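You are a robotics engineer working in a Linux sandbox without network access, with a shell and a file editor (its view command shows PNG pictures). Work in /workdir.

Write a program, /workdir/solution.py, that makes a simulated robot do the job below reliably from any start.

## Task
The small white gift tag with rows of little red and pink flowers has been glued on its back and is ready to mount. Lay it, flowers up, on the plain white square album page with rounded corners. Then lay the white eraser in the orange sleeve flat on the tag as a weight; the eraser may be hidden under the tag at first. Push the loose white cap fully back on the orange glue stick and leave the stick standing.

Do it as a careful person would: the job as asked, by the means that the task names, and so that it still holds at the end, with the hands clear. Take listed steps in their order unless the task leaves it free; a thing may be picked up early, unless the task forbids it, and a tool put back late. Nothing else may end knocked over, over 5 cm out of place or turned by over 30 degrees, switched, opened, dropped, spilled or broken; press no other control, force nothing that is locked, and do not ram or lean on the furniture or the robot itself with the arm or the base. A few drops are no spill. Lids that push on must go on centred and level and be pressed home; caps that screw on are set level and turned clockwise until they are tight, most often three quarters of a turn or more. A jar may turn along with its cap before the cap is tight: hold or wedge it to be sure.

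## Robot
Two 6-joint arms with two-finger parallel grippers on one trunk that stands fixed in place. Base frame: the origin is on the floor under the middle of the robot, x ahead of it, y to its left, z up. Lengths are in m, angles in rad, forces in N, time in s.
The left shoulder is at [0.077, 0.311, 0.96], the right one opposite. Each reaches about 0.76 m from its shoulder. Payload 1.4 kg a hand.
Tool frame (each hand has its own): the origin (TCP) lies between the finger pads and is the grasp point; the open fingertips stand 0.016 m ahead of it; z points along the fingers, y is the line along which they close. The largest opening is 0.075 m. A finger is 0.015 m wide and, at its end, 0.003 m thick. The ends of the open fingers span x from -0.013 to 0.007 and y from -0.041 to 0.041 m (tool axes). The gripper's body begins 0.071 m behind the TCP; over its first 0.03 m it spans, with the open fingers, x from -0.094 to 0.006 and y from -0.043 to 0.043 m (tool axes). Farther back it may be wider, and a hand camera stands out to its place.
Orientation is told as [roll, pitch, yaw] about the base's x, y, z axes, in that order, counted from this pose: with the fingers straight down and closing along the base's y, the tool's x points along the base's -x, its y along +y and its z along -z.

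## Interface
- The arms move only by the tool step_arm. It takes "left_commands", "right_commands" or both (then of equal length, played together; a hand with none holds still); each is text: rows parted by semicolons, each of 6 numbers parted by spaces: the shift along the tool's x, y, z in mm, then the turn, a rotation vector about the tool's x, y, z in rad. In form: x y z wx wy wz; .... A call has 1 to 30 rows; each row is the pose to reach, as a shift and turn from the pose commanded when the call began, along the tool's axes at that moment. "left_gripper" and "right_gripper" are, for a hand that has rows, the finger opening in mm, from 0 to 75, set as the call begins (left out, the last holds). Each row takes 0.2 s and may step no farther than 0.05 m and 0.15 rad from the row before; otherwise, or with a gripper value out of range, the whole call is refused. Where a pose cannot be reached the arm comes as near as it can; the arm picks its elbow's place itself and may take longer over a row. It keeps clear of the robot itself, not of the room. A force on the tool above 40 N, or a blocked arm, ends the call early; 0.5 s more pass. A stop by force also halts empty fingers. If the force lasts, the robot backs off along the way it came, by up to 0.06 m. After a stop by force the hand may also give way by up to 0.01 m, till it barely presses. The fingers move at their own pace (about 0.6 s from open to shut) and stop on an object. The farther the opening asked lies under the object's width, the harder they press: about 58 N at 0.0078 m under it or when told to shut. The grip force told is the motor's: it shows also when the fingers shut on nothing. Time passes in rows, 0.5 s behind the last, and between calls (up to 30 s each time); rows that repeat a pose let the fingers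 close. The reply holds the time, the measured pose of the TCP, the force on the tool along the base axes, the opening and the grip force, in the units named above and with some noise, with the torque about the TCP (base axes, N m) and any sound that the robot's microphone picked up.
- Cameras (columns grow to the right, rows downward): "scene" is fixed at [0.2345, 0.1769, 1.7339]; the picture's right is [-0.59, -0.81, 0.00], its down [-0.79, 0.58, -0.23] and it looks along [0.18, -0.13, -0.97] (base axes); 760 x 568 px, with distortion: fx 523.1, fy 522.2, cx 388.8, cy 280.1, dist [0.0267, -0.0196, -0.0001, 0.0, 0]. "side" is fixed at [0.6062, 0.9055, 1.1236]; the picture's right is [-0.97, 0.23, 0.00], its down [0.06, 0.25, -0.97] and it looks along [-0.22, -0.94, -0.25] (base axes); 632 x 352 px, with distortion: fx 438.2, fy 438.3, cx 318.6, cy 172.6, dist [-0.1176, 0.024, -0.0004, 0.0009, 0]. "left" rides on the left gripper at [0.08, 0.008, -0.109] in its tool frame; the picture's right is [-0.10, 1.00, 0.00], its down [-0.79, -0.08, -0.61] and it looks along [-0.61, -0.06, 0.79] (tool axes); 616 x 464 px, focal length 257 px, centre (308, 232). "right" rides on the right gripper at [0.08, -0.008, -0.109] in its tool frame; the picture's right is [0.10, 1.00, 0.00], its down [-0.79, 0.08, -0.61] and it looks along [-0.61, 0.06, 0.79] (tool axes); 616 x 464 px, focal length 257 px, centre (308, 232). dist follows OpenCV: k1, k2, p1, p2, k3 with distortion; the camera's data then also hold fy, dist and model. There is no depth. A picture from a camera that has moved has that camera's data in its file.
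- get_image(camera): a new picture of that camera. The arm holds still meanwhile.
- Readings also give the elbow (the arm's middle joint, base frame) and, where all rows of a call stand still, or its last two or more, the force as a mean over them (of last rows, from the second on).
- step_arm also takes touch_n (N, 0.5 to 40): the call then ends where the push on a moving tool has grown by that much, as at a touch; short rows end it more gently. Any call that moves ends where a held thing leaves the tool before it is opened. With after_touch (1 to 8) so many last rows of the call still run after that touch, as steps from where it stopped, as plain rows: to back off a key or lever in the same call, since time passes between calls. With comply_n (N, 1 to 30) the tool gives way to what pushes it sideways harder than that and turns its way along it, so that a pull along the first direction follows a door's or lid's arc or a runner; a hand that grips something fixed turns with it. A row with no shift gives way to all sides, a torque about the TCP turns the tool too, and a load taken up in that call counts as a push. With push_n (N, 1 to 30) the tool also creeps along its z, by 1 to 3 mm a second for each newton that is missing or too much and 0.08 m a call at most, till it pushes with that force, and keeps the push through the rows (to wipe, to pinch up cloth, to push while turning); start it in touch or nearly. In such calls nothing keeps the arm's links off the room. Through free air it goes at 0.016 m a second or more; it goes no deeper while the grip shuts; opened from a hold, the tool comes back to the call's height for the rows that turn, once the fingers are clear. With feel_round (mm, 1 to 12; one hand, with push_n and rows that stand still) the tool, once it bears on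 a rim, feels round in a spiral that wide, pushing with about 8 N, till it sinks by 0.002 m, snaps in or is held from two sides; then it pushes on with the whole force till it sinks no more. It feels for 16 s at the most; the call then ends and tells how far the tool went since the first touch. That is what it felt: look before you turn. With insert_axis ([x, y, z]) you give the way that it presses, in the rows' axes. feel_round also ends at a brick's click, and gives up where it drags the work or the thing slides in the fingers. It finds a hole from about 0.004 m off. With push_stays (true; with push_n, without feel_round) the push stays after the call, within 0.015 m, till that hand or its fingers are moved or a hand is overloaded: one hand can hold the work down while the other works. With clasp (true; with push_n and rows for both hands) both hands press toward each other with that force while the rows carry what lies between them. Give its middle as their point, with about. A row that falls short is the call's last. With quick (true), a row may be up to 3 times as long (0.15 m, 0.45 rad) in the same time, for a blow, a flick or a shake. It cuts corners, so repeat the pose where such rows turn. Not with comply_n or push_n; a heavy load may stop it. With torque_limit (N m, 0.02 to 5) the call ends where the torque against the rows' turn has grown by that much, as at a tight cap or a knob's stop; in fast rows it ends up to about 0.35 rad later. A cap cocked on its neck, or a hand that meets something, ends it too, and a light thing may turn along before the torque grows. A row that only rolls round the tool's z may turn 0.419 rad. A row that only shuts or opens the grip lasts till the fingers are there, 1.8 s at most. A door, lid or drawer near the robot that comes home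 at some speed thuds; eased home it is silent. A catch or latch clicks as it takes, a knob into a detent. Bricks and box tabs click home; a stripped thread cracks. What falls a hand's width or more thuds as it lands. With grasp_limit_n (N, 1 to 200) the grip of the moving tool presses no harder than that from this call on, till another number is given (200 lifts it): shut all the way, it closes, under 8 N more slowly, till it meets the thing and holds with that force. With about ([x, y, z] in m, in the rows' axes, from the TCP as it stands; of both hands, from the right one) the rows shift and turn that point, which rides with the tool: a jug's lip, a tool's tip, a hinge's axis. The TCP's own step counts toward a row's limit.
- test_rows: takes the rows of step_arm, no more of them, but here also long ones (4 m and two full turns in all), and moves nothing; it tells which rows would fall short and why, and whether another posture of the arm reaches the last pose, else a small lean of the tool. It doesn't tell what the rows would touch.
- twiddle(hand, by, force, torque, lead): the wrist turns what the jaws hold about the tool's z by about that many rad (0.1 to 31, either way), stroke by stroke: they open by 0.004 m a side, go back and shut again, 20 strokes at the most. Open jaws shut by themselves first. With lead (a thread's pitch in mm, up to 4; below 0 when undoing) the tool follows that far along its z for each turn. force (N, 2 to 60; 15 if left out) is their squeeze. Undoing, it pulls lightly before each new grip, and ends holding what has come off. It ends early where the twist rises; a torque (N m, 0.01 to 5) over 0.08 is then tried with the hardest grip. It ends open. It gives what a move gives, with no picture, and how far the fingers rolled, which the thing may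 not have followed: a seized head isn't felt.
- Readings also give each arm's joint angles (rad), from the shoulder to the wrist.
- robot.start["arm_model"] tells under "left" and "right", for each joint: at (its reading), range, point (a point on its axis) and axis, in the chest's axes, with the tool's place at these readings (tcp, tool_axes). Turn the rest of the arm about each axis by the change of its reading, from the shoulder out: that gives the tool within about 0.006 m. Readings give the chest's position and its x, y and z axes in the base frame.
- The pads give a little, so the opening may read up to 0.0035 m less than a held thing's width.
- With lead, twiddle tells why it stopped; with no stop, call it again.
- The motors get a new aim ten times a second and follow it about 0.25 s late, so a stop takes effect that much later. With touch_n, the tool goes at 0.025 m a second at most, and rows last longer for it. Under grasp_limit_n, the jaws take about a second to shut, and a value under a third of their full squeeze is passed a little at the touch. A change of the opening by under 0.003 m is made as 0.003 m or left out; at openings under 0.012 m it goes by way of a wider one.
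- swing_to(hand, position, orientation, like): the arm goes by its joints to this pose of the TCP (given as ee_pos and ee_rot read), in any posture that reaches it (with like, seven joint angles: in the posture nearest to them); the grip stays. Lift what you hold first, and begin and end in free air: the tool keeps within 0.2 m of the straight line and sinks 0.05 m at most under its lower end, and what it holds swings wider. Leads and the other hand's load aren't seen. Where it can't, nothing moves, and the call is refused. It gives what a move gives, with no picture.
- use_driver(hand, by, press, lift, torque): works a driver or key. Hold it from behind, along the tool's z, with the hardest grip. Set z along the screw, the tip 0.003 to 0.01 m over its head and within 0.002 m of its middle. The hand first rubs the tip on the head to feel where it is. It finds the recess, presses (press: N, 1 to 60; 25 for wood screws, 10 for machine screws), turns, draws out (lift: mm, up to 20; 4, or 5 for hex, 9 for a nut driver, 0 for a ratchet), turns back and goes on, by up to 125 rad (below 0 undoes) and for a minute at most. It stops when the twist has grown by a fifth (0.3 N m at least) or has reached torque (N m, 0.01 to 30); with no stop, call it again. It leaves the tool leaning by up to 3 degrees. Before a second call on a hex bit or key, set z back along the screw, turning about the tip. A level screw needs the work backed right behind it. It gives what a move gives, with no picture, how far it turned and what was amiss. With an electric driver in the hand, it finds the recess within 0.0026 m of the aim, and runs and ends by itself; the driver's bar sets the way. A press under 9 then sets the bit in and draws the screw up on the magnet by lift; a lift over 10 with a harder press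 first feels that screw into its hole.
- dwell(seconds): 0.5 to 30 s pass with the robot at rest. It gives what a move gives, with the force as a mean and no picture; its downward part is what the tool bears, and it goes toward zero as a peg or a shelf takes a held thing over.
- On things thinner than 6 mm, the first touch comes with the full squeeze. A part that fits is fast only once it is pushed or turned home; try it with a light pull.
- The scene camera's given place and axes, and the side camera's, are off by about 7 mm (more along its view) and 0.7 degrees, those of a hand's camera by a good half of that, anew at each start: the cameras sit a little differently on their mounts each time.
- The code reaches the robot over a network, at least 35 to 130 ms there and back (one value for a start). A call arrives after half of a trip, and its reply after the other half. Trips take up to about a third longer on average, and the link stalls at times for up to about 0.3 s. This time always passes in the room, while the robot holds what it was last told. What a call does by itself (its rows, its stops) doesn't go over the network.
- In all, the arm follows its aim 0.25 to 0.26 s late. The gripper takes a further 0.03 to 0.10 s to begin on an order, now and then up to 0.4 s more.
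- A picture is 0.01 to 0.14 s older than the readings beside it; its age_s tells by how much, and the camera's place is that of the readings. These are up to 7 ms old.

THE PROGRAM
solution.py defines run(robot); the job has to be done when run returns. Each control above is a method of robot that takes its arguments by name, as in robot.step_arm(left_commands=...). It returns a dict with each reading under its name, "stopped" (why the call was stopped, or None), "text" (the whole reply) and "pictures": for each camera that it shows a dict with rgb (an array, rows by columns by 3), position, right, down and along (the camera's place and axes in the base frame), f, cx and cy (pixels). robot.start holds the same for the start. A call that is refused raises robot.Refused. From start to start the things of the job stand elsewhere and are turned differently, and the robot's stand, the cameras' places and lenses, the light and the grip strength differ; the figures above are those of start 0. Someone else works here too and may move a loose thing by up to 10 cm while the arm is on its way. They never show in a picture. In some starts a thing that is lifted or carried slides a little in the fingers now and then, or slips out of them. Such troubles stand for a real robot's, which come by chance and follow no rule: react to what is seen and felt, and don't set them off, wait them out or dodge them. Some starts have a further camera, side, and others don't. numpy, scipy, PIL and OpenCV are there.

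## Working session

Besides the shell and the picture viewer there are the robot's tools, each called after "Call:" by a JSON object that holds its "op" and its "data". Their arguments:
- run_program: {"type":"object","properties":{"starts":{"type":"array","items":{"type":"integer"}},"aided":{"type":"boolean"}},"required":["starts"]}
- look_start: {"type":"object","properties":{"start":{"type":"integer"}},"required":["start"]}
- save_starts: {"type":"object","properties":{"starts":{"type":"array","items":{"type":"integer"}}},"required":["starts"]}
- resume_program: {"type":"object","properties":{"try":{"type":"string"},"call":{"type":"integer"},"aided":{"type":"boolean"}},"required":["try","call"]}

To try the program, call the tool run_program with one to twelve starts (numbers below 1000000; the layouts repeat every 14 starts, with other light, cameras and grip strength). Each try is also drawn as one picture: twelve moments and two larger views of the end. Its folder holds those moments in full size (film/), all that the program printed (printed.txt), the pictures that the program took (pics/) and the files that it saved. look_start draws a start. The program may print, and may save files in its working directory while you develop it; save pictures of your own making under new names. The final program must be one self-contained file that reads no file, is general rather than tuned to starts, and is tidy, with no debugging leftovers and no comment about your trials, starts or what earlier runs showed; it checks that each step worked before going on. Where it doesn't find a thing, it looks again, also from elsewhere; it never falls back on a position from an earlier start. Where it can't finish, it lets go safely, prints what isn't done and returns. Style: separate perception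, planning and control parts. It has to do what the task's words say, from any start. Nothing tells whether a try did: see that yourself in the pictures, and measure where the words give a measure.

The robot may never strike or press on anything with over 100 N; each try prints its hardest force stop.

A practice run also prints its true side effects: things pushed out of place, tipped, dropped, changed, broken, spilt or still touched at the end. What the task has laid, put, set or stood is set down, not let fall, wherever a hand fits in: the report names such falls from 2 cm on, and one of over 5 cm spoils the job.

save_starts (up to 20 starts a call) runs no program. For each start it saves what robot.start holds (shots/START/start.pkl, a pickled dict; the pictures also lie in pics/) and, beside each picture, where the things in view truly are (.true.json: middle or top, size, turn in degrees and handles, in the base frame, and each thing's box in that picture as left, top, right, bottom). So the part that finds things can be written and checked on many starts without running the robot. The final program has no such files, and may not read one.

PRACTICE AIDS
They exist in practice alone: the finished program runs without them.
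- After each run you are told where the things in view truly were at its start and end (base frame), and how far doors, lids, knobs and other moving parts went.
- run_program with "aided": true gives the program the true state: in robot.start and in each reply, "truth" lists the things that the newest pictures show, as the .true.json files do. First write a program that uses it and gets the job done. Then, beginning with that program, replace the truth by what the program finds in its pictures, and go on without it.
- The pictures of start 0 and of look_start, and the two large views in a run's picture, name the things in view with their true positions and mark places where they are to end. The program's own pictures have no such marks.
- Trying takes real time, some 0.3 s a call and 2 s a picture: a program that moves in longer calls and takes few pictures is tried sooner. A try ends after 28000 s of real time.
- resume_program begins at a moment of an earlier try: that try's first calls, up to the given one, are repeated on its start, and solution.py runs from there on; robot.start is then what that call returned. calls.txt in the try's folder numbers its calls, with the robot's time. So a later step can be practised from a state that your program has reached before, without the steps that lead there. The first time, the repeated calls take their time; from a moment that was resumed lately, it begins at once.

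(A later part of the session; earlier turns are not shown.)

View /workdir/v/end090.png

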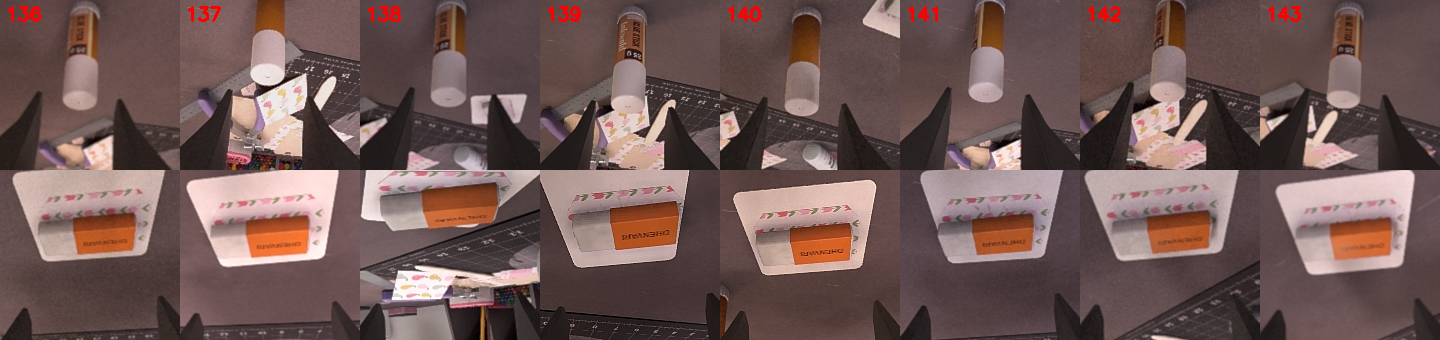

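View /workdir/v/s141.png

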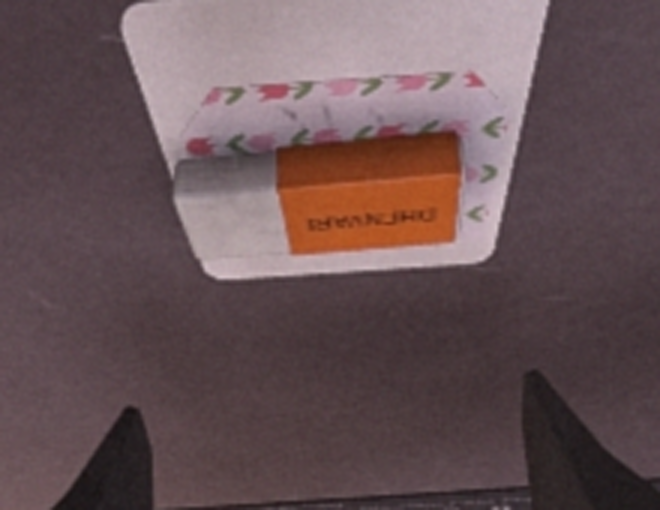

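```bash
cd /workdir && python3 - <<'EOF'
import glob, json, numpy as np, cv2
rows=[]
for s in (136,140,142,143):
    fs=sorted(glob.glob('runs/090_start%d/pics/*_left.png'%s))[9:12]
    t=[]
    for f in fs:
        im=cv2.resize(cv2.imread(f)[:300],None,fx=0.4,fy=0.4,interpolation=cv2.INTER_AREA)
        cv2.putText(im,'%d %s'%(s,f.split('/')[-1][:3]),(5,16),0,0.5,(0,0,255),2); t.append(im)
    rows.append(np.hstack(t))
cv2.imwrite('v/left090.png',np.vstack([np.hstack(rows[:2]),np.hstack(rows[2:])]))
for run,s in [('089',129),('089',131),('089',132),('089',133),('090',136),('090',137),('090',138),('090',139),('090',143),('090',141)]:
    P=np.array([json.load(open(f))['position'] for f in sorted(glob.glob('runs/%s_start%d/pics/*_right.json'%(run,s)))[6:]])
    print(s,'moves between right pictures after the cap is taken, mm:',np.round(np.linalg.norm(np.diff(P,axis=0),axis=1)*1e3).astype(int).tolist())
EOF
```

```text
129 moves between right pictures after the cap is taken, mm: [80, 8, 2, 3, 53, 4, 3, 3, 1, 65, 0]
131 moves between right pictures after the cap is taken, mm: [72, 13, 5, 2, 58, 6, 6, 3, 0, 66, 0]
132 moves between right pictures after the cap is taken, mm: [71, 13, 5, 1, 1, 48, 5, 6, 4, 1, 81, 0]
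133 moves between right pictures after the cap is taken, mm: [74, 12, 5, 3, 52, 7, 5, 2, 3, 1, 61, 0]
136 moves between right pictures after the cap is taken, mm: [77, 15, 2, 0, 0, 63, 3, 5, 2, 1, 61, 0]
137 moves between right pictures after the cap is taken, mm: [75, 13, 8, 1, 4, 52, 2, 5, 6, 5, 1, 88, 0]
138 moves between right pictures after the cap is taken, mm: [73, 12, 1, 54, 3, 4, 3, 1, 61, 0]
139 moves between right pictures after the cap is taken, mm: [73, 12, 2, 2, 55, 4, 6, 3, 2, 1, 69, 0]
143 moves between right pictures after the cap is taken, mm: [74, 12, 1, 55, 5, 2, 3, 1, 61, 0]
141 moves between right pictures after the cap is taken, mm: [79, 10, 59, 5, 4, 3, 0, 62, 0]
```

View /workdir/v/left090.png

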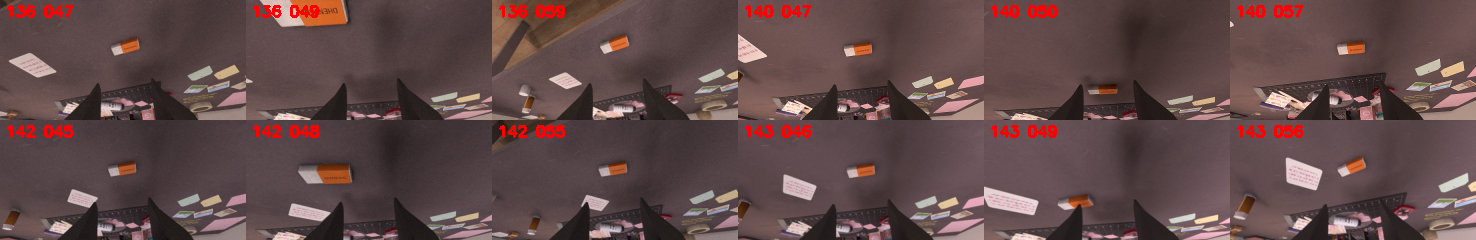

